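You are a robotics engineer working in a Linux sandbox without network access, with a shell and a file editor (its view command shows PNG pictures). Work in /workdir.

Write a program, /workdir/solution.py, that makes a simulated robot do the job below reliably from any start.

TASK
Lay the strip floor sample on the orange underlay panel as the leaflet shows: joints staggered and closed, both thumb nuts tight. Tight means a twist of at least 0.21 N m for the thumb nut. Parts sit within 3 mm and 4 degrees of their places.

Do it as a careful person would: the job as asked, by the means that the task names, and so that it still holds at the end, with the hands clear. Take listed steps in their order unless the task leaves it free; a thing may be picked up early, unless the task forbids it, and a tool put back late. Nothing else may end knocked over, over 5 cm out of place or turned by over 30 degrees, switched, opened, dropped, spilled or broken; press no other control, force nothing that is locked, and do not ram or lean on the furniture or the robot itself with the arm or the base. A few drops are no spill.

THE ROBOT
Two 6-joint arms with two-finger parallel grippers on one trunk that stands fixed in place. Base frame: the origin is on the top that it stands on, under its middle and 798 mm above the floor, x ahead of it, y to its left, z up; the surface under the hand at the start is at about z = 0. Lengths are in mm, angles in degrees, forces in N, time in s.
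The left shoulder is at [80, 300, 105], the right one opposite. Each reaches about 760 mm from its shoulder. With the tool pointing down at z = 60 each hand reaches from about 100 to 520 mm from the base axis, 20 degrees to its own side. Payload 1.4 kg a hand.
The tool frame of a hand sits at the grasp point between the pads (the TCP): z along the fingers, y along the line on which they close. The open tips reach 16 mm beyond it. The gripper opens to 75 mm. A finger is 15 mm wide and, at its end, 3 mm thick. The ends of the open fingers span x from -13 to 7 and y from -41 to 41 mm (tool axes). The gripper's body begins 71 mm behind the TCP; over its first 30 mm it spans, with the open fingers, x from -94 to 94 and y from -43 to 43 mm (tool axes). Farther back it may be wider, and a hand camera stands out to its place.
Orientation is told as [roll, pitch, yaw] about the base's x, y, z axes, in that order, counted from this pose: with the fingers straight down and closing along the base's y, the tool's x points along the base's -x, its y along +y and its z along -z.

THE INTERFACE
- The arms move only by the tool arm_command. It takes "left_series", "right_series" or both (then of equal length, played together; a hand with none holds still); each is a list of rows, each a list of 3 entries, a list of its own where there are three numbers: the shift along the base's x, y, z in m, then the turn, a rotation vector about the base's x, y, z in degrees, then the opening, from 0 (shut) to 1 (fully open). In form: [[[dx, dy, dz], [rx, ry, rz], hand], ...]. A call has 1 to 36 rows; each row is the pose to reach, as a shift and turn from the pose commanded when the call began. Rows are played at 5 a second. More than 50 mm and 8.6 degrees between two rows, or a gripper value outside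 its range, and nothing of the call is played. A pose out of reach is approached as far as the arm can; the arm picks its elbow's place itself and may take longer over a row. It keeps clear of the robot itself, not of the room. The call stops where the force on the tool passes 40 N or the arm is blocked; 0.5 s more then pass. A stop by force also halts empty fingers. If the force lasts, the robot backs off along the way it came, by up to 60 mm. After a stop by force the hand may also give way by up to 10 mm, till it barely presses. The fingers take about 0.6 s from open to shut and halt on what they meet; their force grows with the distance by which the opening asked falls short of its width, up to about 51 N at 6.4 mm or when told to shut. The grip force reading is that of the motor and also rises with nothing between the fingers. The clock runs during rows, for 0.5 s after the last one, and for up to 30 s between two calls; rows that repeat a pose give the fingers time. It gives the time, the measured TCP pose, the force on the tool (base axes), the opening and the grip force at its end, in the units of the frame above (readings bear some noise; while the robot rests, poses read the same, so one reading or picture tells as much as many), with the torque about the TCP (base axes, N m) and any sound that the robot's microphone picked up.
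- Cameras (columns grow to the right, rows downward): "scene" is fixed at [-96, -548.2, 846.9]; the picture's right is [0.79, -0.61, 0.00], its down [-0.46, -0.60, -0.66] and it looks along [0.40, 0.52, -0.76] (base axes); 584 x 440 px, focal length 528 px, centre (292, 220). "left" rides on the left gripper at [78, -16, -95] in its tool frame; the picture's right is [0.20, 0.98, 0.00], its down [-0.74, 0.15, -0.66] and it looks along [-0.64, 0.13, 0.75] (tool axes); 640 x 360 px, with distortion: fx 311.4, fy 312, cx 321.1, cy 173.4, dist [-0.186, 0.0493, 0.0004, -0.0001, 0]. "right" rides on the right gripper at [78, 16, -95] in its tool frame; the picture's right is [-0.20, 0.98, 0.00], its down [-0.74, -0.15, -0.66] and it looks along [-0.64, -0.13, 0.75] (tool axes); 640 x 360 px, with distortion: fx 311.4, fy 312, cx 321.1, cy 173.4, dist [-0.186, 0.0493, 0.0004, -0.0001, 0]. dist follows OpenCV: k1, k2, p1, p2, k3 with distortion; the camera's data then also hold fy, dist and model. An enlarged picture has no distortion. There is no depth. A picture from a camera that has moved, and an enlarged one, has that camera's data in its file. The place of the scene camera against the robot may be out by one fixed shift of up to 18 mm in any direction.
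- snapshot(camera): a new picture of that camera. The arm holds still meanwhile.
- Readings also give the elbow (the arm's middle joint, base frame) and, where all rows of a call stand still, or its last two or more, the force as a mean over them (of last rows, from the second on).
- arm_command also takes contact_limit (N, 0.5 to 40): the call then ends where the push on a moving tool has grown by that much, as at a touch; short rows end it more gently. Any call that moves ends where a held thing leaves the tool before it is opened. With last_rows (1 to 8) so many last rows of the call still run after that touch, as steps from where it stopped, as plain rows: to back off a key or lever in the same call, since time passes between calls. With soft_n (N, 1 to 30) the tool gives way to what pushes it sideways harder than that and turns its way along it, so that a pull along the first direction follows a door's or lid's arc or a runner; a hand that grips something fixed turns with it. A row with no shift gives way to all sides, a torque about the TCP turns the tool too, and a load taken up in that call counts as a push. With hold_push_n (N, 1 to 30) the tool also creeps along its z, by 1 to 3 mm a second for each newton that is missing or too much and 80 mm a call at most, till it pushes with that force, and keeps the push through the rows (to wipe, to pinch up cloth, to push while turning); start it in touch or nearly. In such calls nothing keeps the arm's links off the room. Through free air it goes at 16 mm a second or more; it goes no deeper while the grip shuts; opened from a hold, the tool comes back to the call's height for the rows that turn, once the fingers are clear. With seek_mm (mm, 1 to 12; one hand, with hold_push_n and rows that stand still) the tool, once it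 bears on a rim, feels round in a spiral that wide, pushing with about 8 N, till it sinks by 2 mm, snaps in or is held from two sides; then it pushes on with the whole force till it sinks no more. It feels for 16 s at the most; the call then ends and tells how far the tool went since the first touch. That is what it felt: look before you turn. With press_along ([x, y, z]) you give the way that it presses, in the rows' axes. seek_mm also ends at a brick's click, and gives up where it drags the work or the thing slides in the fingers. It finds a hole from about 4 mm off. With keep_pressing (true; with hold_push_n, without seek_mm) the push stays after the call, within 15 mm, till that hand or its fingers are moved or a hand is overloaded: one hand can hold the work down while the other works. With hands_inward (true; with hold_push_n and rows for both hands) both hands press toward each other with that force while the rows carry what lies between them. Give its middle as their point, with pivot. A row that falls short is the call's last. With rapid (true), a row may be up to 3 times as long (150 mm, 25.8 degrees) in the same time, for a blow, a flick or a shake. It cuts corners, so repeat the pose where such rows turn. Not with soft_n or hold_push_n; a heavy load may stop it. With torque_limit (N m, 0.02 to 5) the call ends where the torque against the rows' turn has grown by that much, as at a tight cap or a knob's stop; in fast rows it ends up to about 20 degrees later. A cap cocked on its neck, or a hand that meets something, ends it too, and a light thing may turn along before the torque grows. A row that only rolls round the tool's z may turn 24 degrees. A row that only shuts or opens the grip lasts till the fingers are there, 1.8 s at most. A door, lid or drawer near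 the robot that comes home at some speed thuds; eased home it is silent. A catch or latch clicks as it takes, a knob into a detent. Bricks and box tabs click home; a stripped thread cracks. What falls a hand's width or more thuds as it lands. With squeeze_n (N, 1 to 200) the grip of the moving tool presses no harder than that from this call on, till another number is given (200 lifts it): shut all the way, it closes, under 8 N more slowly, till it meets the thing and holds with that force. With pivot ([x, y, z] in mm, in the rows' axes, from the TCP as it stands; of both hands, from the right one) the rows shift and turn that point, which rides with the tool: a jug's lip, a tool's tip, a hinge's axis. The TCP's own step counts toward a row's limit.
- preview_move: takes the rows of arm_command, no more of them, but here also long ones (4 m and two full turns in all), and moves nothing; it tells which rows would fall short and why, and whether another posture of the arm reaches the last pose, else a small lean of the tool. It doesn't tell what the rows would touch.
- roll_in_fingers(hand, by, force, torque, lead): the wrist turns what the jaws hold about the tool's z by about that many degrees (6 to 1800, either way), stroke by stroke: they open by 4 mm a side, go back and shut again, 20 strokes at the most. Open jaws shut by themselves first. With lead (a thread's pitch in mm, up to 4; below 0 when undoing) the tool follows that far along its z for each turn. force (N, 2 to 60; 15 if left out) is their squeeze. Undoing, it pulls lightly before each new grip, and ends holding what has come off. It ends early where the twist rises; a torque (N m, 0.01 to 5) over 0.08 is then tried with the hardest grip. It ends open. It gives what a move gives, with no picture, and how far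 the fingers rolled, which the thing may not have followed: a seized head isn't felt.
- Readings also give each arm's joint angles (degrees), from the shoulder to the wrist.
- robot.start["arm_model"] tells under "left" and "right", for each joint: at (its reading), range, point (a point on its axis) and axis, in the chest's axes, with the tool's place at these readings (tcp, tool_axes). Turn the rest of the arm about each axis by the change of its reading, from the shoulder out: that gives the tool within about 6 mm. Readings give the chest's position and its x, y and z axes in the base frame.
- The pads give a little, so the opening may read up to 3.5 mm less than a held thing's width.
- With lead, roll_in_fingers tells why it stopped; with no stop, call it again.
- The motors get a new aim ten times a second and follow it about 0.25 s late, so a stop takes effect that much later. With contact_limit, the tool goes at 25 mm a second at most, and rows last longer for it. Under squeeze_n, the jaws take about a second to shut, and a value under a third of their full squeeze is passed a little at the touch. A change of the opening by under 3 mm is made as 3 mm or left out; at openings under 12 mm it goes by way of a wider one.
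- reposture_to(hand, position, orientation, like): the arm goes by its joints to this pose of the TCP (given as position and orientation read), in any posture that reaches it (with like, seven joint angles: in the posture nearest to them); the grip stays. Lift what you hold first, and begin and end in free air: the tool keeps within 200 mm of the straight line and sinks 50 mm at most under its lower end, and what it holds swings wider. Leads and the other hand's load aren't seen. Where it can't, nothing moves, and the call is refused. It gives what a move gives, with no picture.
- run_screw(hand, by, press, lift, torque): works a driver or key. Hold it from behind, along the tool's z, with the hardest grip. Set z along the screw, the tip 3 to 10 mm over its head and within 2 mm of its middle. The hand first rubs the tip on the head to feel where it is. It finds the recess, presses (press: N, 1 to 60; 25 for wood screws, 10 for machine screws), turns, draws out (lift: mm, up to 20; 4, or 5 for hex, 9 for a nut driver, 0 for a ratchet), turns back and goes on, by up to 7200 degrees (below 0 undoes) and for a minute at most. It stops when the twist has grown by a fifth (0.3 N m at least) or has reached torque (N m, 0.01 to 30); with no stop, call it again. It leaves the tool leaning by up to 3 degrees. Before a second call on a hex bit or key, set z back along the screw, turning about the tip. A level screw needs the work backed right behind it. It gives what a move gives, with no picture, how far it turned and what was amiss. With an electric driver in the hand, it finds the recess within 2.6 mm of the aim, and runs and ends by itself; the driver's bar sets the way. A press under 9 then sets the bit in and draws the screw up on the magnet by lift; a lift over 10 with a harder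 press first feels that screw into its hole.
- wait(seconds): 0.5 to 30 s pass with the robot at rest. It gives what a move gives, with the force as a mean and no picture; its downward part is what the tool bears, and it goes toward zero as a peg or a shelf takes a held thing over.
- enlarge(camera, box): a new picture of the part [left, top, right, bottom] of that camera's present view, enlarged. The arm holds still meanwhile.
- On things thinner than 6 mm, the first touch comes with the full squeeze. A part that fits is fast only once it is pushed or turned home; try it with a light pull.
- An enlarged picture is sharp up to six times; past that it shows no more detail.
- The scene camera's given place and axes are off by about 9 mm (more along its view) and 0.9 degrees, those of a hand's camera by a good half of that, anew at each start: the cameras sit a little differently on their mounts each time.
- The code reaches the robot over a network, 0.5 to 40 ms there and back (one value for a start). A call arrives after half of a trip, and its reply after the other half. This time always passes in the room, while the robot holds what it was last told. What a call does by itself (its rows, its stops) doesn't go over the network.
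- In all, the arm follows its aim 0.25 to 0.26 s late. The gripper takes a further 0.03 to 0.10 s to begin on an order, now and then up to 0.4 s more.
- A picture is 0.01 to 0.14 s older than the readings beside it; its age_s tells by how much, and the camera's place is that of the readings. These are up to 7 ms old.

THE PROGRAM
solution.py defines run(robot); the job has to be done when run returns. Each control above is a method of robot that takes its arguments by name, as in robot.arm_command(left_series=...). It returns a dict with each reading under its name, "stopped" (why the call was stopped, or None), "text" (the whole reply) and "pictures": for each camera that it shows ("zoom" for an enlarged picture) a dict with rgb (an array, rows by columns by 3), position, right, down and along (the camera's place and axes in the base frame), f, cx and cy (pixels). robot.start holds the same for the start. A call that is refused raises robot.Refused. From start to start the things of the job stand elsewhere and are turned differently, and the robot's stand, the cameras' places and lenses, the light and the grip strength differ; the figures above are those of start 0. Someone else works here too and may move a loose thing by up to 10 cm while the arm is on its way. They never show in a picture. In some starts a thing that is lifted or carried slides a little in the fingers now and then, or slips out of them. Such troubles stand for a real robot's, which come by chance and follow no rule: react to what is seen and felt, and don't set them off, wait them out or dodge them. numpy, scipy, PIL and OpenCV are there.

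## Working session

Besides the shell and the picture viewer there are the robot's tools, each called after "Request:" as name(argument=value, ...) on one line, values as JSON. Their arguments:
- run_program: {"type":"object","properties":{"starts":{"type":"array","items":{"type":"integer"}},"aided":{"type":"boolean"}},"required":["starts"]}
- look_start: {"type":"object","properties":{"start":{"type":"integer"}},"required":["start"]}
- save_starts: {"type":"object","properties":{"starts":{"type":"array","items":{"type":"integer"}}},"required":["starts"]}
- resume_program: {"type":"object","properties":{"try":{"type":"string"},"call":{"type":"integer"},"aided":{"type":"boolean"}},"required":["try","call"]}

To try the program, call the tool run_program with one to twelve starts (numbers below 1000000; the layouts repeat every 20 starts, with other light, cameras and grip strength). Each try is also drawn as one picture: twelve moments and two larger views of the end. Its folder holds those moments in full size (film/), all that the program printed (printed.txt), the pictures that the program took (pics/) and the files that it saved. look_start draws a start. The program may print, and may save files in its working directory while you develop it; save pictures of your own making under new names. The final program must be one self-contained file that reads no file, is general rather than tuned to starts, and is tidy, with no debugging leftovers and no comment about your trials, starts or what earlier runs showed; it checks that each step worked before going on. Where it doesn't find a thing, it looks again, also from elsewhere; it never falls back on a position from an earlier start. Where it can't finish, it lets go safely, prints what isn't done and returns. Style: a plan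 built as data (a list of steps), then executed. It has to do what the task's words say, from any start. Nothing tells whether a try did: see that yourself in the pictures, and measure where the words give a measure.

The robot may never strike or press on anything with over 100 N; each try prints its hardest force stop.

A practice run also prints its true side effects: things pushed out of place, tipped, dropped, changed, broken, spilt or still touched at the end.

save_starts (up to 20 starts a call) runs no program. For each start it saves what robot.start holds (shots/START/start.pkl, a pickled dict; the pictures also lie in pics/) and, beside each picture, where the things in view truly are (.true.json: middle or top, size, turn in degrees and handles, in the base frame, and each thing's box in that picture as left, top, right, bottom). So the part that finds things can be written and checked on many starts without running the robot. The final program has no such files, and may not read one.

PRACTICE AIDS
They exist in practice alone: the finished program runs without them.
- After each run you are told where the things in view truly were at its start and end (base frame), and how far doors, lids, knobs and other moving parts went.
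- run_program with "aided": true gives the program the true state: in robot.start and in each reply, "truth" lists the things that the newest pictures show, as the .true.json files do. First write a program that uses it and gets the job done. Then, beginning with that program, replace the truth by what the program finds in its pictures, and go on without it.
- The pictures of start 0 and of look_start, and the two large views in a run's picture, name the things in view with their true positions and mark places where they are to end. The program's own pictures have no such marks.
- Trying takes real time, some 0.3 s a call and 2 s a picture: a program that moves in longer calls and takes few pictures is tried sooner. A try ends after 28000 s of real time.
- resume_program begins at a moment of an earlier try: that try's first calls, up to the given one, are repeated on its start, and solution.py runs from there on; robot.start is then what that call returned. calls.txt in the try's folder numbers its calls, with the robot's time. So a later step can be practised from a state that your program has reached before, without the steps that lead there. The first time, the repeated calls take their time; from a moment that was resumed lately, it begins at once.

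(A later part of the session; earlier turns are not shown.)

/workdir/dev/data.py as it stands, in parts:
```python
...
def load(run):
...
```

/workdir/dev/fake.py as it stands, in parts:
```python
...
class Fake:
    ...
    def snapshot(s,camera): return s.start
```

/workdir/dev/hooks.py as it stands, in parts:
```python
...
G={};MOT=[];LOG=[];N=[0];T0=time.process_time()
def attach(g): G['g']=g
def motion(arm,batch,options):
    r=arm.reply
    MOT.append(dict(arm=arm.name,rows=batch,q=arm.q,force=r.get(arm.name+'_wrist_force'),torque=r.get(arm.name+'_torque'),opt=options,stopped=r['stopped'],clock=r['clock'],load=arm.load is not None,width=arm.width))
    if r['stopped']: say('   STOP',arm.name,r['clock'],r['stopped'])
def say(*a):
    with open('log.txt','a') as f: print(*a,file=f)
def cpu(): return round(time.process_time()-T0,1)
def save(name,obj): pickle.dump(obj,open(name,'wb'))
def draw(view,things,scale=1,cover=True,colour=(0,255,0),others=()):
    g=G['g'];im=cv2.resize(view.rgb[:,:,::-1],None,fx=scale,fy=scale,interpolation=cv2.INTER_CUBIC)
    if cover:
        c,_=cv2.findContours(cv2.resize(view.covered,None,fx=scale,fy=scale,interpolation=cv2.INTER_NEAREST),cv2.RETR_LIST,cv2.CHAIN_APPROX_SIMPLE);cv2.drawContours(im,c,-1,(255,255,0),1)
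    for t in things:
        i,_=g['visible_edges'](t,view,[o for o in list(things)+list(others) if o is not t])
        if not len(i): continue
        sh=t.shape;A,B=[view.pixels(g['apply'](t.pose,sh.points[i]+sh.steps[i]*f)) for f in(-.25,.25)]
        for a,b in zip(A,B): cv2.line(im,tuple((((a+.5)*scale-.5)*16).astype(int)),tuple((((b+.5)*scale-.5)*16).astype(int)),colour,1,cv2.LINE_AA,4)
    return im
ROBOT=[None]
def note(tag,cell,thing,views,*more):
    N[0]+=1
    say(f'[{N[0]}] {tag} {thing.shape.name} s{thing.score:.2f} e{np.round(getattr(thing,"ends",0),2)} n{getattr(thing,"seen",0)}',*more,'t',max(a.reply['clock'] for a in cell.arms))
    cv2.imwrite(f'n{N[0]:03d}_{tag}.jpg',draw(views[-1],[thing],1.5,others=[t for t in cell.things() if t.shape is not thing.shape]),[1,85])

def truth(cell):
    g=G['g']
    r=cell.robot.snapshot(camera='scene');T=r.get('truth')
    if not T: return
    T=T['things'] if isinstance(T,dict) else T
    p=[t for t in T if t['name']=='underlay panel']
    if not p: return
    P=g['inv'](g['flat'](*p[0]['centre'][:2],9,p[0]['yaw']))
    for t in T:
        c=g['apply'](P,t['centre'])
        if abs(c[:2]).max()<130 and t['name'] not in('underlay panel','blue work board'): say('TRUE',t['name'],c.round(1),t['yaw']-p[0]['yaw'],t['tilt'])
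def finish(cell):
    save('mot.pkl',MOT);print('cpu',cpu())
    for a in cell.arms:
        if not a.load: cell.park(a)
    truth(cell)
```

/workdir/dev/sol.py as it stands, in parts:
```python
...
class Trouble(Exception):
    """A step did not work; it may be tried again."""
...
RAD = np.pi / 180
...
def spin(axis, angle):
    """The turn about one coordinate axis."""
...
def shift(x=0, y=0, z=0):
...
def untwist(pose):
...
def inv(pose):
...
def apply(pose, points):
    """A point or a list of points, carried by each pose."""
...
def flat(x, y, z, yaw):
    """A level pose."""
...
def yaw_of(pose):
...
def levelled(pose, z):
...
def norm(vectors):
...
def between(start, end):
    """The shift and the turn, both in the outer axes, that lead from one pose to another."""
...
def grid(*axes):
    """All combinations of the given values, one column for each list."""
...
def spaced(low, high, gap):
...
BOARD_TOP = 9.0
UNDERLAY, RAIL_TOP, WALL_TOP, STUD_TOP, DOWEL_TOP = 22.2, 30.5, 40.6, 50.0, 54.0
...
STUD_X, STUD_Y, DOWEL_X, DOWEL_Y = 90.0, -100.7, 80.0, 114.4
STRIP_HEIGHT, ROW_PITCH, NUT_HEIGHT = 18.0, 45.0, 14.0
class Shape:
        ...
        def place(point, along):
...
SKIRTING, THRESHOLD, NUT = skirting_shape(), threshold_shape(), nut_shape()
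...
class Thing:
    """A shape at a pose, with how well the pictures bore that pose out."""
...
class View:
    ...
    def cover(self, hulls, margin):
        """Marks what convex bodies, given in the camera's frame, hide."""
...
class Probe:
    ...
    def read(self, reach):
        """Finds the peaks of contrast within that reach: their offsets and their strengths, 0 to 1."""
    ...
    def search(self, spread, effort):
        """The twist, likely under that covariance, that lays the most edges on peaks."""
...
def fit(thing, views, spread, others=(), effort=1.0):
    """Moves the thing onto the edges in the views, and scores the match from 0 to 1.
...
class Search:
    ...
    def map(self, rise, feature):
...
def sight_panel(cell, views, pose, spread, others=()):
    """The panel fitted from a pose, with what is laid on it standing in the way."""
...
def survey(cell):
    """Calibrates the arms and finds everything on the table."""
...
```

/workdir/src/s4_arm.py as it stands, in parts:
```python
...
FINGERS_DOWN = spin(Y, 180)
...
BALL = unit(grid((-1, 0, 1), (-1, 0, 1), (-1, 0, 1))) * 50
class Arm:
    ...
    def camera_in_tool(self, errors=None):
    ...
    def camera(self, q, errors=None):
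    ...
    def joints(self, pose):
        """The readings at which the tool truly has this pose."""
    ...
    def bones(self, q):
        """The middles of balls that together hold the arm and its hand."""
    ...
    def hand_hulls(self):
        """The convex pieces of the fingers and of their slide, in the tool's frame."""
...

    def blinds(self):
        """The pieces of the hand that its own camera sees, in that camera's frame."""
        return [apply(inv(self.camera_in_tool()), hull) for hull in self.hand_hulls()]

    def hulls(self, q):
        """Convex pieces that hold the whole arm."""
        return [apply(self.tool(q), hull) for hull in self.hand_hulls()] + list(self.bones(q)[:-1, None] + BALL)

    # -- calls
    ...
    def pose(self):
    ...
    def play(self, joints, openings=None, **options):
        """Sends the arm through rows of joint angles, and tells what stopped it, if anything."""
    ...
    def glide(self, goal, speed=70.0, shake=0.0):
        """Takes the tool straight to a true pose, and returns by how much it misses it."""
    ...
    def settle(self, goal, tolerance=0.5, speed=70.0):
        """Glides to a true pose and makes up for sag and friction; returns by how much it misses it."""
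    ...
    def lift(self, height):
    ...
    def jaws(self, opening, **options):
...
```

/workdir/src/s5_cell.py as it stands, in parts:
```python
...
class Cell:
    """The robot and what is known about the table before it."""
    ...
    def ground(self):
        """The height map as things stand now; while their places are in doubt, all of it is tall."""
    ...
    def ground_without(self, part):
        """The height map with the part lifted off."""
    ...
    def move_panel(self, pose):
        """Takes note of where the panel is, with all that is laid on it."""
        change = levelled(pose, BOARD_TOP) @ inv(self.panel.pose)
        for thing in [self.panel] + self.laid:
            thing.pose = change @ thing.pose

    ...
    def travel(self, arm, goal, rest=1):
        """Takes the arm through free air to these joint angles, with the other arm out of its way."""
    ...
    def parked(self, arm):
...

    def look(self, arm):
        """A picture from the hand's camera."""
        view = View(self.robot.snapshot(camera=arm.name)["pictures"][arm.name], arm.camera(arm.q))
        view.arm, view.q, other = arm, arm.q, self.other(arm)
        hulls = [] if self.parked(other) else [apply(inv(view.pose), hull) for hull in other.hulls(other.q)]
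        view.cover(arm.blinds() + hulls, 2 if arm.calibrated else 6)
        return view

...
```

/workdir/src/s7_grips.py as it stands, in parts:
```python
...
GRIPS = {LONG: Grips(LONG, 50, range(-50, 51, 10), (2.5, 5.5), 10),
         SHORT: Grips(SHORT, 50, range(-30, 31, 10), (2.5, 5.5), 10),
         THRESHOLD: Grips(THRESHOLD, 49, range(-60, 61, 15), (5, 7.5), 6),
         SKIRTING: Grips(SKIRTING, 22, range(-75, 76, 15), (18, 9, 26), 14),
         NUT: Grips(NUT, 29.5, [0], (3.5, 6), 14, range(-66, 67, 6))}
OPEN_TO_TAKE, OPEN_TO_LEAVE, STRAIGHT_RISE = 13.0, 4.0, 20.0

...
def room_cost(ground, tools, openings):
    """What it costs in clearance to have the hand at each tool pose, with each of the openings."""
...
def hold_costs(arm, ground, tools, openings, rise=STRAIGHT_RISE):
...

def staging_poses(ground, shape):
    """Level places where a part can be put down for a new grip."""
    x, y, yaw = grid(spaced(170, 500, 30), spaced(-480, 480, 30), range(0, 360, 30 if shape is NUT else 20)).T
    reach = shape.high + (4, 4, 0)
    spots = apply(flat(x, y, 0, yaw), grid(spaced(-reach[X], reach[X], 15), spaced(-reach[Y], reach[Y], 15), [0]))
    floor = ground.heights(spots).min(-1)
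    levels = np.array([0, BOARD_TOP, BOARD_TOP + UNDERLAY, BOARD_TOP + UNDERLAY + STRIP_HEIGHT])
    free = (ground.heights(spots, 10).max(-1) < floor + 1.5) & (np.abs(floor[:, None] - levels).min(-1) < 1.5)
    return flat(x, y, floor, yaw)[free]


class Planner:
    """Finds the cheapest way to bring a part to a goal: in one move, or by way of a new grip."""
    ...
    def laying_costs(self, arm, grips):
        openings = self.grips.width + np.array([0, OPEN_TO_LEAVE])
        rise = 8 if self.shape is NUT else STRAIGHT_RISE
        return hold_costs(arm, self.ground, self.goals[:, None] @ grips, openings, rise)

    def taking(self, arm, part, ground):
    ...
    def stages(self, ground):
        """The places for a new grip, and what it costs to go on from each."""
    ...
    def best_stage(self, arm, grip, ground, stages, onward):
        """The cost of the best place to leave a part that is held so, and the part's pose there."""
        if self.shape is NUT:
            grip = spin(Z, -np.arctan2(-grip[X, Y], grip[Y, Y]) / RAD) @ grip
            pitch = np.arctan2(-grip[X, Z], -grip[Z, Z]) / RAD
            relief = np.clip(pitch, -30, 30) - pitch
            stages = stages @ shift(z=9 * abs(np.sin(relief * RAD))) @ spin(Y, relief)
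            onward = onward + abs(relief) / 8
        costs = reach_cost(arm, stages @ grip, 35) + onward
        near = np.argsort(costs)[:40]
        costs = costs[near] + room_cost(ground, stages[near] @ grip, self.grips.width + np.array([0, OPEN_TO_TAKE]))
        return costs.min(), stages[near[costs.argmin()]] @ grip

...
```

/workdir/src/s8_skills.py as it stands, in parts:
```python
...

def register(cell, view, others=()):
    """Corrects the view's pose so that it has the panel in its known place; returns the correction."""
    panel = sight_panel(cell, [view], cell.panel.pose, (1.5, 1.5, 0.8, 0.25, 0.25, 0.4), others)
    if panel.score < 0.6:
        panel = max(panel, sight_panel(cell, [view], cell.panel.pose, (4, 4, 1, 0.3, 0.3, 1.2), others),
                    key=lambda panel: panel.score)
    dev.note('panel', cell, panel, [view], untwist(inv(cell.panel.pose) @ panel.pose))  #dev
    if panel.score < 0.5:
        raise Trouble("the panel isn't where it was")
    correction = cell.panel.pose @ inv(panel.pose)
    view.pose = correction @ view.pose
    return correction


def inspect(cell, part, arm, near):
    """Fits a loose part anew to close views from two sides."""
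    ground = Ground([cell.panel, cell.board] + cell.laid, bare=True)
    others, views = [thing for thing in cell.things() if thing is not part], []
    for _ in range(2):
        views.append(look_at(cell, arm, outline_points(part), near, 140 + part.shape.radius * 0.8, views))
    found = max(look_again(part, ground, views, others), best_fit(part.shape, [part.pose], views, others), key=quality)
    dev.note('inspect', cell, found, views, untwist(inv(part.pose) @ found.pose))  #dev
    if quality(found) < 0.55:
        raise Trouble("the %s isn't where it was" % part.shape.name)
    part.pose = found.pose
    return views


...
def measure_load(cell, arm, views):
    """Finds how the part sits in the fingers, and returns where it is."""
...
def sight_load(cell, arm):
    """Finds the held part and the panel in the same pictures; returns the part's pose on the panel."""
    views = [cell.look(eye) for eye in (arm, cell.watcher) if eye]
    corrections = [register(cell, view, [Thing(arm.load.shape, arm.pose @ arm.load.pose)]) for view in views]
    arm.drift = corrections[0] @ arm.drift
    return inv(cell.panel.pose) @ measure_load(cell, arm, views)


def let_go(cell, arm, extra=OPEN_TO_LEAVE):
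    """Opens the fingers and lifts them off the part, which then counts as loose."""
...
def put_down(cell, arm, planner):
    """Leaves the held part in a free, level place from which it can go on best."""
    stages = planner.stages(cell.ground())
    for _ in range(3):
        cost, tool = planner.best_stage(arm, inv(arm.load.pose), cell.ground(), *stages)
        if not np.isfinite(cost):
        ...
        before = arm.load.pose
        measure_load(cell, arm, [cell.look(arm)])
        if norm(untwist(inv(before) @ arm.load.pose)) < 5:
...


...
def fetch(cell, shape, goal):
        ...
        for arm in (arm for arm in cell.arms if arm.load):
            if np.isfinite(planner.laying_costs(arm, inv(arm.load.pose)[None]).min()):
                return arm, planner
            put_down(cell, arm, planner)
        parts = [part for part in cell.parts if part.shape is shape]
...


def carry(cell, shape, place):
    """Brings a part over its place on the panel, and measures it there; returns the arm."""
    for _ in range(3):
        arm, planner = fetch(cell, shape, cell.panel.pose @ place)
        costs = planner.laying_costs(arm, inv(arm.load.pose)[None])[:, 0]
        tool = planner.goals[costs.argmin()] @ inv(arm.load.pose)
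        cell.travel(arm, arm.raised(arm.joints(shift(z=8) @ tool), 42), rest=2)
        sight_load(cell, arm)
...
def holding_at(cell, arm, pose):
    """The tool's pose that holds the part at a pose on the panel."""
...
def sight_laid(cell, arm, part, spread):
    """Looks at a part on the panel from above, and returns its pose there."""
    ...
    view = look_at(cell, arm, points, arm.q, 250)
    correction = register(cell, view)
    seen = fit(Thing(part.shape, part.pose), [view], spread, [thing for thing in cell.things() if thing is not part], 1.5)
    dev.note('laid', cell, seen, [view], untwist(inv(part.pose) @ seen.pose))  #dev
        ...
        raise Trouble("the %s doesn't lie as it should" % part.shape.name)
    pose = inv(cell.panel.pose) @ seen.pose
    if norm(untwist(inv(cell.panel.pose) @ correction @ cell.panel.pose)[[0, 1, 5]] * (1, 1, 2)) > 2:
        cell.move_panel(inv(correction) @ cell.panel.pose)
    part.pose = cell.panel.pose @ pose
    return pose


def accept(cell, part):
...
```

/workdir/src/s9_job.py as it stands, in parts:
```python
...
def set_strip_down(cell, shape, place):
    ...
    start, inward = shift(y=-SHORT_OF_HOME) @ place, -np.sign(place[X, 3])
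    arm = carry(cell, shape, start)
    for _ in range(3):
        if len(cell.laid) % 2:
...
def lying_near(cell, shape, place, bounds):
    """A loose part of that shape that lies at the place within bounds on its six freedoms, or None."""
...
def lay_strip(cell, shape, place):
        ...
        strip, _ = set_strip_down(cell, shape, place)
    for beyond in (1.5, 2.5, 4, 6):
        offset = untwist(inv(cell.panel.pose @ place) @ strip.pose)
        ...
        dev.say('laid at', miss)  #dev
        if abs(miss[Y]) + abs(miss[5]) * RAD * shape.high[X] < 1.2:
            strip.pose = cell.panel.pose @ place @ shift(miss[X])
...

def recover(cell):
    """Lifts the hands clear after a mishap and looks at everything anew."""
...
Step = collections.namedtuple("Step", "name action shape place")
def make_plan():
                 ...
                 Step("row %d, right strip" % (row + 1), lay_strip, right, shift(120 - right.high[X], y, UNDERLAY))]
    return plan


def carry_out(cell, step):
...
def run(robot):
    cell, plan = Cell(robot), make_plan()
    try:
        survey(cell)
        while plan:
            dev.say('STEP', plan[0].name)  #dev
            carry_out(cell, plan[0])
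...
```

```bash
cd /workdir && dev/lg 100 '   glide|   settle|move|width|.*last |.*inspect |STEP' | cut -c1-120 | tail -95
```

```text
[30] panel panel s0.84 e[0.76 0.89] n216 [-0.11 -0.32 -0.16 0.07 0.04 -0.25] t 303.3
[31] laid short strip s0.70 e[0.57 0.71] n110 [-0.86 -1.31 -0. -0.04 0. -0.65] t 303.3
laid at [0.67 -1.31 -0. -0.04 0. -0.65]
[32] panel panel s0.85 e[0.69 0.89] n227 [-0.5 -0.93 -0.81 -0.03 -0.04 -0.19] t 314.5
[33] laid short strip s0.79 e[0.63 0.68] n59 [0.13 -0.8 -0.03 0. -0.01 -0.35] t 314.5
laid at [0.79 -0.8 -0.03 0. -0.01 -0.35]
[36] panel panel s0.86 e[0.33 0.78] n109 [-0.01 0.39 -0.66 -0.09 -0.08 -0.15] t 330.7
[37] held long strip s0.85 e[0.67 0.72] n61 [-0.08 -0.05 0. -0.35 0.05 -0.03] t 330.7
[38] panel panel s0.88 e[0.33 0.78] n77 [0.23 -0.06 -0.19 -0.18 0.01 -0.15] t 345.3
[39] held long strip s0.90 e[0.6 0.73] n58 [-0.18 0.03 0.11 -0.01 -0.03 0.07] t 345.3
down at [-1.37 -0.74 0.83 0.21 -0.05 0.04]
[40] panel panel s0.88 e[0.33 0.9 ] n142 [-1.18 0.75 -0.78 -0.04 0.04 -0.04] t 359.0
[41] laid long strip s0.76 e[0.63 0.79] n131 [1.2 -2.01 -0.03 -0.02 -0.01 -0.99] t 359.0
laid at [-0.17 -2.01 -0.03 -0.02 -0.01 -0.99]
[42] panel panel s0.86 e[0.85 0.87] n194 [-1.78 0.86 -0.74 -0.07 0.08 0.03] t 370.1
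[43] laid long strip s0.83 e[0.72 0.49] n70 [0.55 -1.06 -0.1 0. -0. -0.26] t 370.1
laid at [0.38 -1.06 -0.1 0. -0. -0.26]
[44] panel panel s0.87 e[0.81 0.87] n189 [-1.36 0.97 -0.47 -0.06 0.04 0.03] t 386.0
[45] laid long strip s0.83 e[0.73 0.33] n65 [0.13 -0.55 -0.07 -0.01 -0.02 0.18] t 386.0
laid at [0.5 -0.55 -0.07 -0.01 -0.02 0.18]
[48] panel panel s0.86 e[0.46 0.77] n96 [-0.38 -0.1 -0.58 -0.22 0.1 -0.18] t 404.5
[49] held long strip s0.79 e[0.33 0.59] n53 [9.4 0.25 0.46 -1.6 0.89 -0.06] t 404.5
[50] panel panel s0.87 e[0.55 0.33] n104 [0.51 0.98 0.23 0.01 -0.09 0.24] t 414.0
[51] held long strip s0.89 e[0.33 0.75] n51 [-10.85 0.33 2.38 1.03 4.7 0.18] t 414.0
down at [-9.99 -0.75 6.61 1.32 4.72 -0.14]
[52] panel panel s0.86 e[0.51 0.33] n118 [-0.29 -0.38 0.06 0.12 0.09 -0.07] t 415.2
[53] held long strip s0.90 e[0.33 0.73] n51 [-0.12 -0.12 -1.53 -0.08 -1.44 0.1 ] t 415.2
[54] panel panel s0.89 e[0.33 0.83] n96 [0.47 -0.28 0.13 0.02 -0.02 -0.04] t 426.9
[55] held long strip s0.90 e[0.33 0.72] n51 [-0.28 0.02 0.02 0.05 -0.2 -0.03] t 426.9
down at [0.78 -0.34 0.47 0.14 -0.3 0. ]
[56] panel panel s0.84 e[0.8 0.81] n275 [-1.14 0.62 -0.9 0.07 0.16 0.03] t 442.6
[57] laid long strip s0.80 e[0.55 0.67] n97 [-0.95 -1.41 -0. -0.01 -0.06 -0.64] t 442.6
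laid at [-0.17 -1.41 -0. -0.01 -0.06 -0.64]
[58] panel panel s0.85 e[0.67 0.85] n207 [-1.32 0.51 -0.72 0.04 0.01 -0.01] t 456.2
[59] laid long strip s0.76 e[0.57 0.6 ] n74 [-0.2 -1.05 0.02 0. -0.07 -0.23] t 456.2
laid at [-0.37 -1.05 0.02 0. -0.07 -0.23]
[60] panel panel s0.88 e[0.67 0.89] n189 [0.62 -0.38 -0.48 0.07 0.03 -0.16] t 467.2
[61] laid long strip s0.77 e[0.33 0.79] n84 [0.74 -0.96 -0.05 -0.02 -0.01 -0.32] t 467.2
laid at [0.38 -0.96 -0.05 -0.02 -0.01 -0.32]
[62] panel panel s0.86 e[0.62 0.84] n198 [-1.6 0.49 -0.87 0.09 0.04 0.05] t 478.6
[63] laid long strip s0.76 e[0.56 0.77] n83 [0.03 -0.97 -0.04 -0. -0.02 -0.35] t 478.6
laid at [0.41 -0.97 -0.04 -0. -0.02 -0.35]
TROUBLE row 3, left strip the joint of the long strip doesn't close
[64] refind panel s0.80 e[0.83 0.75] n1497 [-0.38 -0.04 0.08 -0.05 0.03 0.05] t 512.7
[65] panel panel s0.87 e[0.88 0.79] n195 [0.27 0.36 0.21 -0.25 -0.17 -0.27] t 525.3
[66] laid long strip s0.79 e[0.8 0.33] n112 [-0.09 -1.1 -0.08 -0.02 -0.01 -0.12] t 525.3
laid at [0.82 -1.1 -0.08 -0.02 -0.01 -0.12]
[67] panel panel s0.86 e[0.88 0.84] n223 [0. 0.12 0.25 -0.37 -0.08 -0.28] t 541.3
[68] laid long strip s0.81 e[0.81 0.61] n102 [0.04 -0.86 0.03 -0.01 0.01 -0.05] t 541.3
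laid at [0.86 -0.86 0.03 -0.01 0.01 -0.05]
[71] panel panel s0.89 e[0.66 0.78] n154 [-0.52 13.09 0.24 0.13 0.18 3.32] t 562.6
[72] held short strip s0.83 e[0.56 0.81] n67 [0.12 0.18 0.22 0.54 -0.2 -0.34] t 562.6
[73] panel panel s0.88 e[0.61 0.7 ] n159 [-0.39 -0.94 0.4 -0.05 0.16 0.01] t 574.7
[74] held short strip s0.73 e[0.48 0.65] n67 [0.05 -0.03 -0.06 -0.03 -0.13 0.1 ] t 574.7
down at [-0.77 0.59 0.46 0.01 -0.26 0.08]
[75] panel panel s0.68 e[0.67 0.77] n234 [0.58 -6.92 -0.34 0.65 0.49 3.01] t 587.8
[76] laid short strip s0.21 e[0.45 0.41] n72 [1.05 -1.79 -0.01 -0. -0.01 0.32] t 587.8
TROUBLE row 3, right strip the short strip doesn't lie as it should
[77] refind panel s0.71 e[0.73 0.8 ] n1442 [-0.8 12.76 0.01 0.02 0.01 3.31] t 621.4
[78] panel panel s0.86 e[0.33 0.86] n206 [0.04 0.15 -0.24 0.11 -0.24 -0. ] t 635.8
[79] laid short strip s0.79 e[0.79 0.74] n92 [0.55 -1.18 -0.01 -0.01 -0.01 0.4 ] t 635.8
laid at [0.81 -1.18 -0.01 -0.01 -0.01 0.4 ]
[80] panel panel s0.88 e[0.73 0.9 ] n188 [0.65 1.05 0.1 -0.01 -0.08 -0.12] t 646.8
[81] laid short strip s0.81 e[0.77 0.33] n55 [0.44 -1.19 -0.02 -0. -0. 0.07] t 646.8
laid at [1.25 -1.19 -0.02 -0. -0. 0.07]
[82] panel panel s0.86 e[0.56 0.79] n184 [-0.08 0.18 0.36 -0.07 -0.21 0.05] t 658.0
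[83] laid short strip s0.80 e[0.75 0.33] n52 [0.28 -1.3 -0.03 -0.01 -0. -0.12] t 658.0
laid at [1.53 -1.3 -0.03 -0.01 -0. -0.12]
[84] panel panel s0.88 e[0.76 0.91] n181 [-0.68 -0.63 0.47 0.02 0. 0.1 ] t 669.1
[85] laid short strip s0.77 e[0.76 0.54] n90 [-0.31 -0.99 -0.03 -0.01 -0. -0.01] t 669.1
laid at [1.22 -0.99 -0.03 -0.01 -0. -0.01]
[88] panel panel s0.88 e[0.66 0.33] n76 [0.32 0.74 0.61 -0.03 0.05 0.05] t 687.2
[89] held short strip s0.87 e[0.79 0.85] n63 [-1.11 0.4 -0.35 1.29 0.28 0.18] t 687.2
[90] panel panel s0.89 e[0.73 0.33] n57 [0.09 -0.21 -0.09 -0.02 -0.03 0.01] t 699.1
[91] held short strip s0.83 e[0.8 0.76] n63 [0.17 0.21 0.16 0.15 0.05 -0.12] t 699.1
down at [1.89 0.18 0.19 -0.01 -0.03 -0.04]
[92] panel panel s0.81 e[0.91 0.86] n196 [-1.04 -1.28 0.84 0.1 0.09 0.09] t 714.1
[93] laid short strip s0.67 e[0.77 0.55] n113 [1.17 -0.26 -0.03 -0.05 0.01 0.02] t 714.1
laid at [3.06 -0.26 -0.03 -0.05 0.01 0.02]
[96] panel panel s0.91 e[0.33 0.81] n66 [0.92 0.47 -0.19 -0.1 0.08 -0.11] t 738.2
[97] held long strip s0.86 e[0.33 0.78] n49 [0.68 -0.31 0.15 0.27 0.44 -0.09] t 738.2
[98] panel panel s0.86 e[0.33 0.67] n50 [-0.63 0.57 -0.27 0.03 0.06 0.11] t 753.0
[99] held long strip s0.91 e[0.33 0.77] n49 [-0.33 0.01 0.06 -0.08 -0.03 0.06] t 753.0
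down at [-0.47 -0.39 0.68 0.12 -0.21 -0.27]
[100] panel panel s0.87 e[0.57 0.78] n142 [0.07 -0.56 -0.48 -0.02 -0.04 -0.24] t 767.0
[101] laid long strip s0.80 e[0.77 0.33] n74 [-0.45 -0.72 -0.05 -0.02 -0.02 0.06] t 767.0
laid at [-0.92 -0.72 -0.05 -0.02 -0.02 0.06]
TRUE long floor strip [47.4 -53.4 32. ] 0.0 0
TRUE short floor strip [72.5 -9.1 32. ] 0.0 0
TRUE short floor strip [-74. -55. 32.] 1.0 0
TRUE long floor strip [-48.8 -9.6 32. ] 0.0 0
TRUE long floor strip [46.6 35.8 32. ] 0.0 0
TRUE short floor strip [-73.7 35.2 32. ] 0.0 0
TRUE short floor strip [70.8 81.3 32. ] 0.0 0
TRUE long floor strip [-49.5 80.6 32. ] 0.0 0
```

```bash
cd /workdir && python3 - <<'E'
import re
def sub(f,a,b,n=1):
    s=open(f).read(); assert s.count(a)>=1,(f,a); open(f,'w').write(s.replace(a,b) if n==0 else s.replace(a,b,n))
# --- arm: pieces of the load, for masking
sub('src/s4_arm.py','''    def blinds(self):
        """The pieces of the hand that its own camera sees, in that camera's frame."""
        return [apply(inv(self.camera_in_tool()), hull) for hull in self.hand_hulls()]

    def hulls(self, q):
        """Convex pieces that hold the whole arm."""
        return [apply(self.tool(q), hull) for hull in self.hand_hulls()] + list(self.bones(q)[:-1, None] + BALL)
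''','''    def load_hulls(self):
        if not self.load:
            return []
        low, high = self.load.shape.low, self.load.shape.high
        cuts = spaced(low[X], high[X], 20)
        return [apply(self.load.pose, grid(xs, *zip(low[1:], high[1:]))) for xs in zip(cuts, cuts[1:])]

    def blinds(self, with_load=True):
        """The pieces of the hand and of its load that its own camera sees, in that camera's frame."""
        return [apply(inv(self.camera_in_tool()), hull) for hull in self.hand_hulls() + with_load * self.load_hulls()]

    def hulls(self, q):
        """Convex pieces that hold the whole arm."""
        return [apply(self.tool(q), hull) for hull in self.hand_hulls()] + list(self.bones(q)[:-1, None] + BALL)
''')
sub('src/s5_cell.py','''    def look(self, arm):
        """A picture from the hand's camera."""''','''    def look(self, arm, at_load=False):
        """A picture from the hand's camera."""''')
sub('src/s5_cell.py','view.cover(arm.blinds() + hulls, 2','view.cover(arm.blinds(not at_load) + hulls, 2')
sub('src/s5_cell.py','''        """Takes note of where the panel is, with all that is laid on it."""
        change = levelled(pose, BOARD_TOP) @ inv(self.panel.pose)
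        for thing in [self.panel] + self.laid:
''','''        """Takes note of where the panel is, with all that lies on it."""
        change = levelled(pose, BOARD_TOP) @ inv(self.panel.pose)
        riding = [part for part in self.parts if np.abs(apply(inv(self.panel.pose), part.centre)[:2]).max() < 125]
        for thing in [self.panel] + self.laid + riding:
''')
# --- planner
sub('src/s7_grips.py','''def staging_poses(''','''def stroke_lengths(costs):
    """For each turned copy of a grip on a nut, how far the hand can turn clockwise from it."""
    going, lengths = np.isfinite(costs), np.zeros(costs.shape)
    for step in range(1, 16):
        going &= np.isfinite(np.roll(costs, step, 0))
        lengths += 15 * going
    return lengths


def staging_poses(''')
sub('src/s7_grips.py','''        openings = self.grips.width + np.array([0, OPEN_TO_LEAVE])
        rise = 8 if self.shape is NUT else STRAIGHT_RISE
        return hold_costs(arm, self.ground, self.goals[:, None] @ grips, openings, rise)
''','''        """The cost of each grip at each goal; a nut has to be turned from there as well."""
        tools = self.goals[:, None] @ grips
        if self.shape is not NUT:
            return hold_costs(arm, self.ground, tools, self.grips.width + np.array([0, OPEN_TO_LEAVE]))
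        costs = hold_costs(arm, self.ground, tools, self.grips.width + np.array([0, OPEN_TO_TAKE]), 10)
        lengths = stroke_lengths(np.where(costs < 4, costs, np.inf))
        return np.where(lengths >= 60, 600 / np.maximum(lengths, 1), np.inf)

    def held_costs(self, arm):
        """The costs of the goals for the part that the arm holds."""
        return self.laying_costs(arm, shift(z=HELD_SLACK) @ inv(arm.load.pose)[None])[:, 0]
''')
sub('src/s7_grips.py','OPEN_TO_TAKE, OPEN_TO_LEAVE, STRAIGHT_RISE = 13.0, 4.0, 20.0','OPEN_TO_TAKE, OPEN_TO_LEAVE, STRAIGHT_RISE, HELD_SLACK = 13.0, 4.0, 20.0, 3.0')
sub('src/s7_grips.py','''        costs = costs[near] + room_cost(ground, stages[near] @ grip, self.grips.width + np.array([0, OPEN_TO_TAKE]))
''','''        openings = self.grips.width + np.array([0, OPEN_TO_TAKE])
        costs = costs[near] + room_cost(ground, shift(z=HELD_SLACK) @ stages[near] @ grip, openings)
''')
# --- skills
s=open('src/s8_skills.py').read()
a=s.index('def register(');b=s.index('def inspect(')
s=s[:a]+'''def register(cell, view, others=()):
    """Corrects the view's pose so that it has the panel in its known place; returns the correction.

    More than the arm can be out means that the panel itself has moved.
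    """
    panel = sight_panel(cell, [view], cell.panel.pose, (1.5, 1.5, 0.8, 0.25, 0.25, 0.4), others)
    if panel.score < 0.74:
        wider = sight_panel(cell, [view], cell.panel.pose, (6, 6, 1, 0.3, 0.3, 2), others)
        panel = wider if wider.score > panel.score + 0.04 else panel
    change = untwist(inv(cell.panel.pose) @ panel.pose)
    moved = norm(change[:2]) + 2 * abs(change[5]) > 3.5
    dev.note('panel', cell, panel, [view], change)  #dev
    if panel.score < (0.7 if moved else 0.52):
        raise Trouble("the panel isn't where it was")
    if moved:
        cell.move_panel(panel.pose)
    correction = cell.panel.pose @ inv(panel.pose)
    view.pose = correction @ view.pose
    return correction


'''+s[b:]
open('src/s8_skills.py','w').write(s)
sub('src/s8_skills.py','views = [cell.look(eye) for eye in (arm, cell.watcher) if eye]','views = [cell.look(eye, True) for eye in (arm, cell.watcher) if eye]')
sub('src/s8_skills.py','measure_load(cell, arm, [cell.look(arm)])','measure_load(cell, arm, [cell.look(arm, True)])')
sub('src/s8_skills.py','''            if np.isfinite(planner.laying_costs(arm, inv(arm.load.pose)[None]).min()):
                return arm, planner''','''            if arm.load.shape is shape and np.isfinite(planner.held_costs(arm).min()):
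                return arm, planner''')
sub('src/s8_skills.py','''        costs = planner.laying_costs(arm, inv(arm.load.pose)[None])[:, 0]
        tool = planner.goals[costs.argmin()] @ inv(arm.load.pose)
''','''        tool = planner.goals[planner.held_costs(arm).argmin()] @ inv(arm.load.pose)
''')
sub('src/s8_skills.py','''        if np.isfinite(planner.laying_costs(arm, inv(arm.load.pose)[None]).min()):
            return arm
''','''        planner = Planner(cell, shape, cell.panel.pose @ place, cell.ground())
        if np.isfinite(planner.held_costs(arm).min()):
            return arm, planner
''')
sub('src/s8_skills.py','and measures it there; returns the arm."""','and measures it there; returns the arm and the planner."""')
sub('src/s8_skills.py','''    correction = register(cell, view)
    seen''','''    register(cell, view)
    seen''')
sub('src/s8_skills.py','''    pose = inv(cell.panel.pose) @ seen.pose
    if norm(untwist(inv(cell.panel.pose) @ correction @ cell.panel.pose)[[0, 1, 5]] * (1, 1, 2)) > 2:
        cell.move_panel(inv(correction) @ cell.panel.pose)
    part.pose = cell.panel.pose @ pose
    return pose
''','''    part.pose = seen.pose
    return inv(cell.panel.pose) @ seen.pose
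''')
sub('src/s9_job.py','    arm = carry(cell, shape, start)\n','    arm, _ = carry(cell, shape, start)\n')
sub('src/s9_job.py','for beyond in (1.5, 2.5, 4, 6):','for beyond, allowed in ((3, 0.9), (4, 1.1), (5, 1.5), (6, 2)):')
sub('src/s9_job.py','if abs(miss[Y]) + abs(miss[5]) * RAD * shape.high[X] < 1.2:','if abs(miss[Y] + 0.7) + abs(miss[5]) * RAD * shape.high[X] < allowed:')
E
cat > /tmp/new.py <<'E'
def highest_end(offset, half_length):
    """How high the higher end of a part is over its place."""
    return offset[Z] + abs(offset[4]) * RAD * half_length


def thread_on_pins(cell, shape, place, pins, release):
    """Lowers a part over two pins of that height, lets go at the release height and returns it and the arm."""
    arm, _ = carry(cell, shape, shift(z=release) @ place)
    for along in (0, 0, 1.5, -1.5, 3, -3):
        arm.settle(holding_at(cell, arm, shift(z=pins + 5) @ place), 1)
        dev.say('over at', untwist(inv(place) @ sight_load(cell, arm)))  #dev
        dev.truth(cell, shape)  #dev
        arm.settle(holding_at(cell, arm, shift(along, 0, pins + 3) @ place), 0.4)
        arm.glide(holding_at(cell, arm, shift(along, 0, pins - 7) @ place), 12, 1)
        offset = untwist(inv(place) @ sight_load(cell, arm))
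        dev.say('on pins at', offset)  #dev
        dev.truth(cell, shape)  #dev
        if highest_end(offset, 85) < pins - 3:
            arm.glide(holding_at(cell, arm, shift(offset[X] / 2, offset[Y] / 2, release) @ place), 20, 1)
            dev.truth(cell, shape)  #dev
            part = let_go(cell, arm, 7)
            part.pose = cell.panel.pose @ place
            return part, arm
        arm.glide(shift(z=8) @ arm.pose)
    raise Trouble("the %s doesn't go onto its pins" % shape.name)


def lay_on_pins(cell, shape, place):
    pins, release = {SKIRTING: (DOWEL_TOP - WALL_TOP, -0.5), THRESHOLD: (STUD_TOP - UNDERLAY, 14)}[shape]
    part, arm = thread_on_pins(cell, shape, place, pins, release)
    offset = untwist(inv(place) @ sight_laid(cell, arm, part, (0.6, 0.6, 3, 1, 2, 0.3)))
    dev.say('laid at', offset)  #dev
    dev.truth(cell, shape)  #dev
    accept(cell, part)


THREAD_PITCH = 1.25


def turn_rows(arm, axis, angle, sinking=0.0):
    """Rows that turn the hand about the z axis of a pose, and let it sink meanwhile."""
    shares = np.linspace(0, 1, int(abs(angle) / 8.2) + 2)[1:]
    start = arm.tool(arm.aim)
    return arm.joints(axis @ flat(0, 0, -sinking * shares, angle * shares) @ inv(axis) @ start)


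def report(arm, tag):  #dev
    r = arm.reply  #dev
    dev.say(tag, r['stopped'], 'F', r[arm.name + '_wrist_force'], 'T', r[arm.name + '_torque'], 'w', arm.width, 'miss', between(arm.tool(arm.aim), arm.pose), 'z', arm.pose[2, 3].round(1), r['text'][:0], r.get('sound'))  #dev


def start_nut(cell, place):
    """Sets a nut on its stud and gives it a first turn."""
    top = shift(*place[:2, 3], STUD_TOP)
    arm, planner = carry(cell, NUT, top)
    costs = planner.held_costs(arm)
    top, angle = inv(cell.panel.pose) @ planner.goals[costs.argmin()], 600 / costs.min()
    arm.settle(holding_at(cell, arm, shift(z=6) @ top), 1)
    dev.say('over at', untwist(inv(top) @ sight_load(cell, arm)), angle)  #dev
    dev.truth(cell, NUT)  #dev
    arm.settle(holding_at(cell, arm, shift(z=2) @ top), 0.4)
    arm.glide(holding_at(cell, arm, shift(z=-3.5) @ top), 10, 0.7)
    report(arm, 'pressed')  #dev
    dev.say('on stud at', untwist(inv(top) @ sight_load(cell, arm)))  #dev
    dev.truth(cell, NUT)  #dev
    arm.play(turn_rows(arm, cell.panel.pose @ top, -angle, THREAD_PITCH * angle / 360), torque_limit=0.3)
    report(arm, 'first turn')  #dev
    dev.truth(cell, NUT)  #dev
    arm.aim = arm.joints(arm.pose)
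    nut = let_go(cell, arm, 9)
    nut.pose = cell.panel.pose @ shift(z=-1.5) @ top
    return nut


def sight_nut(cell, arm, nut):
    """Finds the nut on its stud from close by; the arm's aim is corrected so that it is where it belongs."""
    view = cell.look(arm)
    arm.drift = register(cell, view) @ arm.drift
    seen = fit(Thing(NUT, nut.pose), [view], (1.2, 1.2, 1.5, 0.3, 0.3, 0.1), cell.laid)
    offset = untwist(inv(nut.pose) @ seen.pose)
    dev.note('nut', cell, seen, [view], offset, (inv(cell.panel.pose) @ seen.pose)[2, 3].round(1))  #dev
    dev.truth(cell, NUT)  #dev
    if seen.score < 0.45:
        raise Trouble("the thumb nut isn't on its stud")
    nut.pose = nut.pose @ shift(z=offset[Z])
    arm.drift = shift(*(nut.pose - seen.pose)[:3, 3]) @ arm.drift


def screw_down(cell, nut, place):
    planner, grips = Planner(cell, NUT, cell.panel.pose @ shift(z=2) @ place, cell.ground_without(nut)), GRIPS[NUT]
    arm = min(cell.arms, key=lambda arm: (planner.laying[arm] + grips.cost).min() + cell.parked(arm))
    grip = grips.poses[(planner.laying[arm] + grips.cost).argmin()]
    costs = planner.laying_costs(arm, grip[None])[:, 0]
    angle = 600 / costs.min()
    grip = inv(cell.panel.pose @ shift(z=2) @ place) @ planner.goals[costs.argmin()] @ shift(z=1.5) @ grip
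    nut.pose = cell.panel.pose @ shift(*place[:2, 3], nut.pose[Z, 3] - BOARD_TOP)
    dev.say('strokes', arm.name, angle, untwist(grip @ inv(FINGERS_DOWN)))  #dev
    arm.opening = grips.width + 10
    cell.travel(arm, arm.joints(shift(z=16) @ nut.pose @ grip), rest=2)
    for stroke in range(40):
        if stroke % 2 == 0:
            sight_nut(cell, arm, nut)
        arm.glide(nut.pose @ grip, 50, 0.7)
        arm.jaws(0)
        stopped = arm.play(turn_rows(arm, nut.pose, -angle, THREAD_PITCH * angle / 360), torque_limit=0.3)
        report(arm, 'stroke %d' % stroke)  #dev
        turned = -yaw_of(inv(nut.pose) @ arm.pose @ inv(grip)) % 360
        dev.say('turned', turned)  #dev
        if stopped:
            dev.checkpoint(cell, 'stop', nut=nut.pose, grip=grip, arm=arm.name)  #dev
            dev.say(arm.reply['text'])  #dev
        nut.pose = nut.pose @ shift(z=-THREAD_PITCH * turned / 360)
        arm.jaws(grips.width + 10)
        if stopped and turned < 25:
            break
        arm.aim = arm.joints(nut.pose @ spin(Z, -turned) @ grip)
        arm.play(turn_rows(arm, nut.pose, turned))
    sight_nut(cell, arm, nut)
    arm.lift(25)


def fit_nut(cell, shape, place):
    nut = lying_near(cell, shape, place, (4, 4, 13, 12, 12, 181)) or start_nut(cell, place)
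    screw_down(cell, nut, place)
    accept(cell, nut)


E
python3 - <<'E'
s=open('/workdir/src/s9_job.py').read()
s=s.replace('def recover(cell):',open('/tmp/new.py').read()+'def recover(cell):')
s=s.replace('''    return plan

''','''    return plan + [
        Step("skirting", lay_on_pins, SKIRTING, shift(0, DOWEL_Y - 3, WALL_TOP)),
        Step("threshold bar", lay_on_pins, THRESHOLD, shift(0, STUD_Y, UNDERLAY)),
        Step("left thumb nut", fit_nut, NUT, shift(-STUD_X, STUD_Y, UNDERLAY + STRIP_HEIGHT)),
        Step("right thumb nut", fit_nut, NUT, shift(STUD_X, STUD_Y, UNDERLAY + STRIP_HEIGHT))]

''',1)
s=s.replace('''    cell, plan = Cell(robot), make_plan()
    try:
        survey(cell)
        while plan:
''','''    robot = dev.Proxy(robot)  #dev
    cell, plan = Cell(robot), make_plan()
    try:
        if not dev.resume(cell, plan):  #dev
          survey(cell)
        while plan:
            dev.checkpoint(cell, plan[0].name, left=len(plan))  #dev
''')
open('/workdir/src/s9_job.py','w').write(s)
E
grep -n "aim" src/s9_job.py; python3 - <<'E'
import pickle
s=pickle.load(open('/workdir/shots/0/start.pkl','rb'));print(s.keys())
print(open('/workdir/shots/0/pics/000_left.true.json').read()[:1200])
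E
```

```text
100:    start = arm.tool(arm.aim)
106:    dev.say(tag, r['stopped'], 'F', r[arm.name + '_wrist_force'], 'T', r[arm.name + '_torque'], 'w', arm.width, 'miss', between(arm.tool(arm.aim), arm.pose), 'z', arm.pose[2, 3].round(1), r['text'][:0], r.get('sound'))  #dev
126:    arm.aim = arm.joints(arm.pose)
133:    """Finds the nut on its stud from close by; the arm's aim is corrected so that it is where it belongs."""
173:        arm.aim = arm.joints(nut.pose @ spin(Z, -turned) @ grip)
dict_keys(['stopped', 'text', 'clock', 'left_position', 'left_orientation', 'left_wrist_force', 'left_torque', 'left_width', 'left_finger_force', 'left_joint angles', 'left_elbow', 'right_position', 'right_orientation', 'right_wrist_force', 'right_torque', 'right_width', 'right_finger_force', 'right_joint angles', 'right_elbow', 'chest position', 'chest axes', 'pictures', 'arm_model'])
{"time_s": 0.0, "things": [{"name": "underlay panel", "centre": [327.0, 56.0, 36.0], "size": [262.0, 255.0, 54.0], "yaw": -89.0, "tilt": 0, "foot_top_z": [9.0, 63.0], "box": [-17, -28, 184, 131]}, {"name": "long floor strip", "centre": [186.0, 276.0, 18.0], "size": [145.0, 50.0, 18.0], "yaw": -70.0, "tilt": 0, "foot_top_z": [9.0, 27.0]}, {"name": "short floor strip", "centre": [143.0, -49.0, 18.0], "size": [95.0, 50.0, 18.0], "yaw": -64.0, "tilt": 0, "foot_top_z": [9.0, 27.0]}, {"name": "short floor strip", "centre": [293.0, -339.0, 16.0], "size": [95.0, 50.0, 18.0], "yaw": -92.0, "tilt": 8, "foot_top_z": [0.0, 32.0]}, {"name": "long floor strip", "centre": [288.0, 291.0, 18.0], "size": [145.0, 50.0, 18.0], "yaw": -90.0, "tilt": 0, "foot_top_z": [9.0, 27.0]}, {"name": "long floor strip", "centre": [370.0, 293.0, 18.0], "size": [145.0, 50.0, 18.0], "yaw": -89.0, "tilt": 0, "foot_top_z": [9.0, 27.0],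 "box": [212, -31, 478, 102]}, {"name": "short floor strip", "centre": [208.0, -180.0, 18.0], "size": [95.0, 50.0, 18.0], "yaw": -100.0, "tilt": 0, "foot_top_z": [9.0, 27.0]}, {"name": "short floor strip", "centre": [408.0, -213.0, 18.0], "size": [95.0, 50.0, 18.0], "yaw": -151.0, "tilt":
```

```bash
cd /workdir && python3 - <<'E'
def sub(f,a,b,n=1):
    s=open(f).read(); assert s.count(a)>=1,(f,a); open(f,'w').write(s.replace(a,b,n))
f='src/s9_job.py'
sub(f,'''def turn_rows(arm, axis, angle, sinking=0.0):
    """Rows that turn the hand about the z axis of a pose, and let it sink meanwhile."""
    shares = np.linspace(0, 1, int(abs(angle) / 8.2) + 2)[1:]
    start = arm.tool(arm.aim)
    return arm.joints(axis @ flat(0, 0, -sinking * shares, angle * shares) @ inv(axis) @ start)
''','''def turn_rows(arm, axis, grip, first, last, pitch=0.0):
    """Rows that turn a grip about the z axis of a pose, from one angle to another, along a thread."""
    angles = spaced(first, last, 8.2)
    return arm.joints(axis @ flat(0, 0, pitch * angles / 360, angles) @ grip)
''')
sub(f,'''    arm.play(turn_rows(arm, cell.panel.pose @ top, -angle, THREAD_PITCH * angle / 360), torque_limit=0.3)
''','''    axis = cell.panel.pose @ top
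    arm.play(turn_rows(arm, axis, shift(z=-3) @ inv(arm.load.pose), 0, -angle, THREAD_PITCH), torque_limit=0.3)
''')
sub(f,'''    arm.aim = arm.joints(arm.pose)
    nut = let_go''','''    arm.glide(arm.pose)
    nut = let_go''')
sub(f,'turn_rows(arm, nut.pose, -angle, THREAD_PITCH * angle / 360)','turn_rows(arm, nut.pose, grip, 0, -angle, THREAD_PITCH)')
sub(f,'turned = -yaw_of(inv(nut.pose) @ arm.pose @ inv(grip)) % 360','turned = (60 - yaw_of(inv(nut.pose) @ arm.pose @ inv(grip))) % 360 - 60')
sub(f,'''        arm.aim = arm.joints(nut.pose @ spin(Z, -turned) @ grip)
        arm.play(turn_rows(arm, nut.pose, turned))
''','''        arm.play(turn_rows(arm, nut.pose, grip, -turned, 0))
''')
sub(f,'''        if not dev.resume(cell, plan):  #dev
          survey(cell)
''','''        survey(cell)
        dev.trim(plan)  #dev
''')
s=open('dev/hooks.py').read()
s=s.replace("def attach(g): G['g']=g","""def attach(g):
    G['g']=g;survey=g['survey']
    g['survey']=lambda cell: resume(cell) or survey(cell)
class Proxy:
    def __init__(s,robot): s.r=robot;s.start=robot.start;s.n=0;s.last=robot.start;s.truth=robot.start.get('truth');ROBOT[0]=s
    def __getattr__(s,name):
        f=getattr(s.r,name)
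        if not callable(f): return f
        def call(**k):
            s.n+=1;s.last=f(**k)
            if s.last.get('pictures'): s.truth=s.last.get('truth')
            return s.last
        return call
def pack(t): return t and (t.shape.name,t.pose)
def checkpoint(cell,tag,**more):
    r=ROBOT[0];more.setdefault('left',G.get('left'));G['left']=more['left']
    save(f'ck_{r.n:04d}.pkl',dict(more,n=r.n,clock=r.last['clock'],pictures=r.start['pictures'],fix=[pack(t) for t in (cell.panel,cell.board,cell.leaflet)],parts=[pack(t) for t in cell.parts],laid=[pack(t) for t in cell.laid],
        arms=[dict(errors=a.errors,drift=a.drift,aim=a.aim,opening=a.opening,grip_width=a.grip_width,load=pack(a.load),calibrated=a.calibrated) for a in cell.arms]))
    say('CHECKPOINT call',r.n,tag,'t',r.last['clock'])
def resume(cell):
    import glob,re
    r=ROBOT[0];g=G['g']
    if r.start['clock']<5: return False
    n=re.search(r'start(\\d+)',os.getcwd()).group(1)
    C=[pickle.load(open(f,'rb')) for f in sorted(glob.glob(f'/workdir/runs/*_start{n}*/ck_*.pkl'))]
    c=min(C[::-1],key=lambda c:round(abs(c['clock']-r.start['clock']),1));G['ck']=c
    say('RESUME',c['n'],c['clock'],r.start['clock'])
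    S={s.name:s for s in (g['PANEL'],g['BOARD'],g['LEAFLET'],*g['STOCK'])};un=lambda t: t and g['Thing'](S[t[0]],t[1])
    r.start=dict(r.start,pictures=c['pictures']);r.n=c['n']
    cell.panel,cell.board,cell.leaflet=map(un,c['fix']);cell.parts=list(map(un,c['parts']));cell.laid=list(map(un,c['laid']));cell.sure=True
    for a,d in zip(cell.arms,c['arms']): a.__dict__.update(d);a.load=un(d['load'])
    return True
def trim(plan):
    if 'ck' in G: del plan[:len(plan)-G['ck']['left']]
    if G.get('plan'): plan[:]=G['plan'](plan)""")
a=s.index('def truth(cell)');b=s.index('def finish')
s=s[:a]+'''NAMES={'long strip':'long floor strip','short strip':'short floor strip','skirting':'skirting board'}
def truth(cell,shape=None):
    g=G['g'];r=ROBOT[0]
    if r is None or 'truth' not in r.r.start: return
    if shape is None: r.snapshot(camera='scene')
    T=r.last.get('truth') or r.truth
    if not T: return
    T=T['things'] if isinstance(T,dict) else T
    p=[t for t in T if t['name']=='underlay panel']
    if not p: return
    P=g['inv'](g['flat'](*p[0]['centre'][:2],9,p[0]['yaw']))
    for t in T:
        c=g['apply'](P,t['centre'])
        if abs(c[:2]).max()<130 and t['name'] not in('underlay panel','blue work board') and (shape is None or t['name']==NAMES.get(shape.name,shape.name)):
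            say('TRUE',t['name'],c.round(1),t['yaw']-p[0]['yaw'],t['tilt'],{k:v for k,v in t.items() if k not in('name','centre','size','yaw','tilt','box','foot_top_z')} or '','panel',p[0]['centre'][:2],p[0]['yaw'])
'''+s[b:]
open('dev/hooks.py','w').write(s)
E
sed -i 's/^def truth/def truth/' dev/hooks.py; python3 build.py && python3 -c "
import sys;sys.path.insert(0,'dev');import sol" && cat dev/fake.py | head -60
```

```text
# kinematic stand-in for the robot, with blank pictures
import pickle,numpy as np,sol
from scipy.spatial.transform import Rotation
class Fake:
    def __init__(s,n=0):
        s.start=pickle.load(open(f'/workdir/shots/{n}/start.pkl','rb'));s.r=dict(s.start);s.t=0
        s.M={}
        for h in('left','right'):
            a=sol.Arm(s,h);s.M[h]=a.read_pose(a.q)
    def rep(s):
        for h,M in s.M.items():
            s.r[h+'_position']=M[:3,3].tolist();s.r[h+'_orientation']=Rotation.from_matrix((M@sol.inv(sol.FINGERS_DOWN))[:3,:3]).as_euler('xyz',degrees=True).tolist()
        s.r['clock']=s.t;return dict(s.r)
    def arm_command(s,**k):
        for h in s.M:
            if h+'_series' in k:
                R=k[h+'_series'];P=[s.M[h]]+[sol.stepped(s.M[h],np.r_[np.array(r[0])*1000,r[1]]) for r in R]
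                d=sol.between(np.array(P[:-1]),np.array(P[1:]));assert sol.norm(d[:,:3]).max()<50 and sol.norm(d[:,3:]).max()<8.6,d
                s.M[h]=P[-1];s.t+=len(R)*.2+.5
        return s.rep()
    def reposture_to(s,hand,position,orientation):
        r,p,y=orientation;s.M[hand]=sol.shift(*position)@sol.spin(2,y)@sol.spin(1,p)@sol.spin(0,r)@sol.FINGERS_DOWN;return s.rep()
    def snapshot(s,camera): return s.start
```

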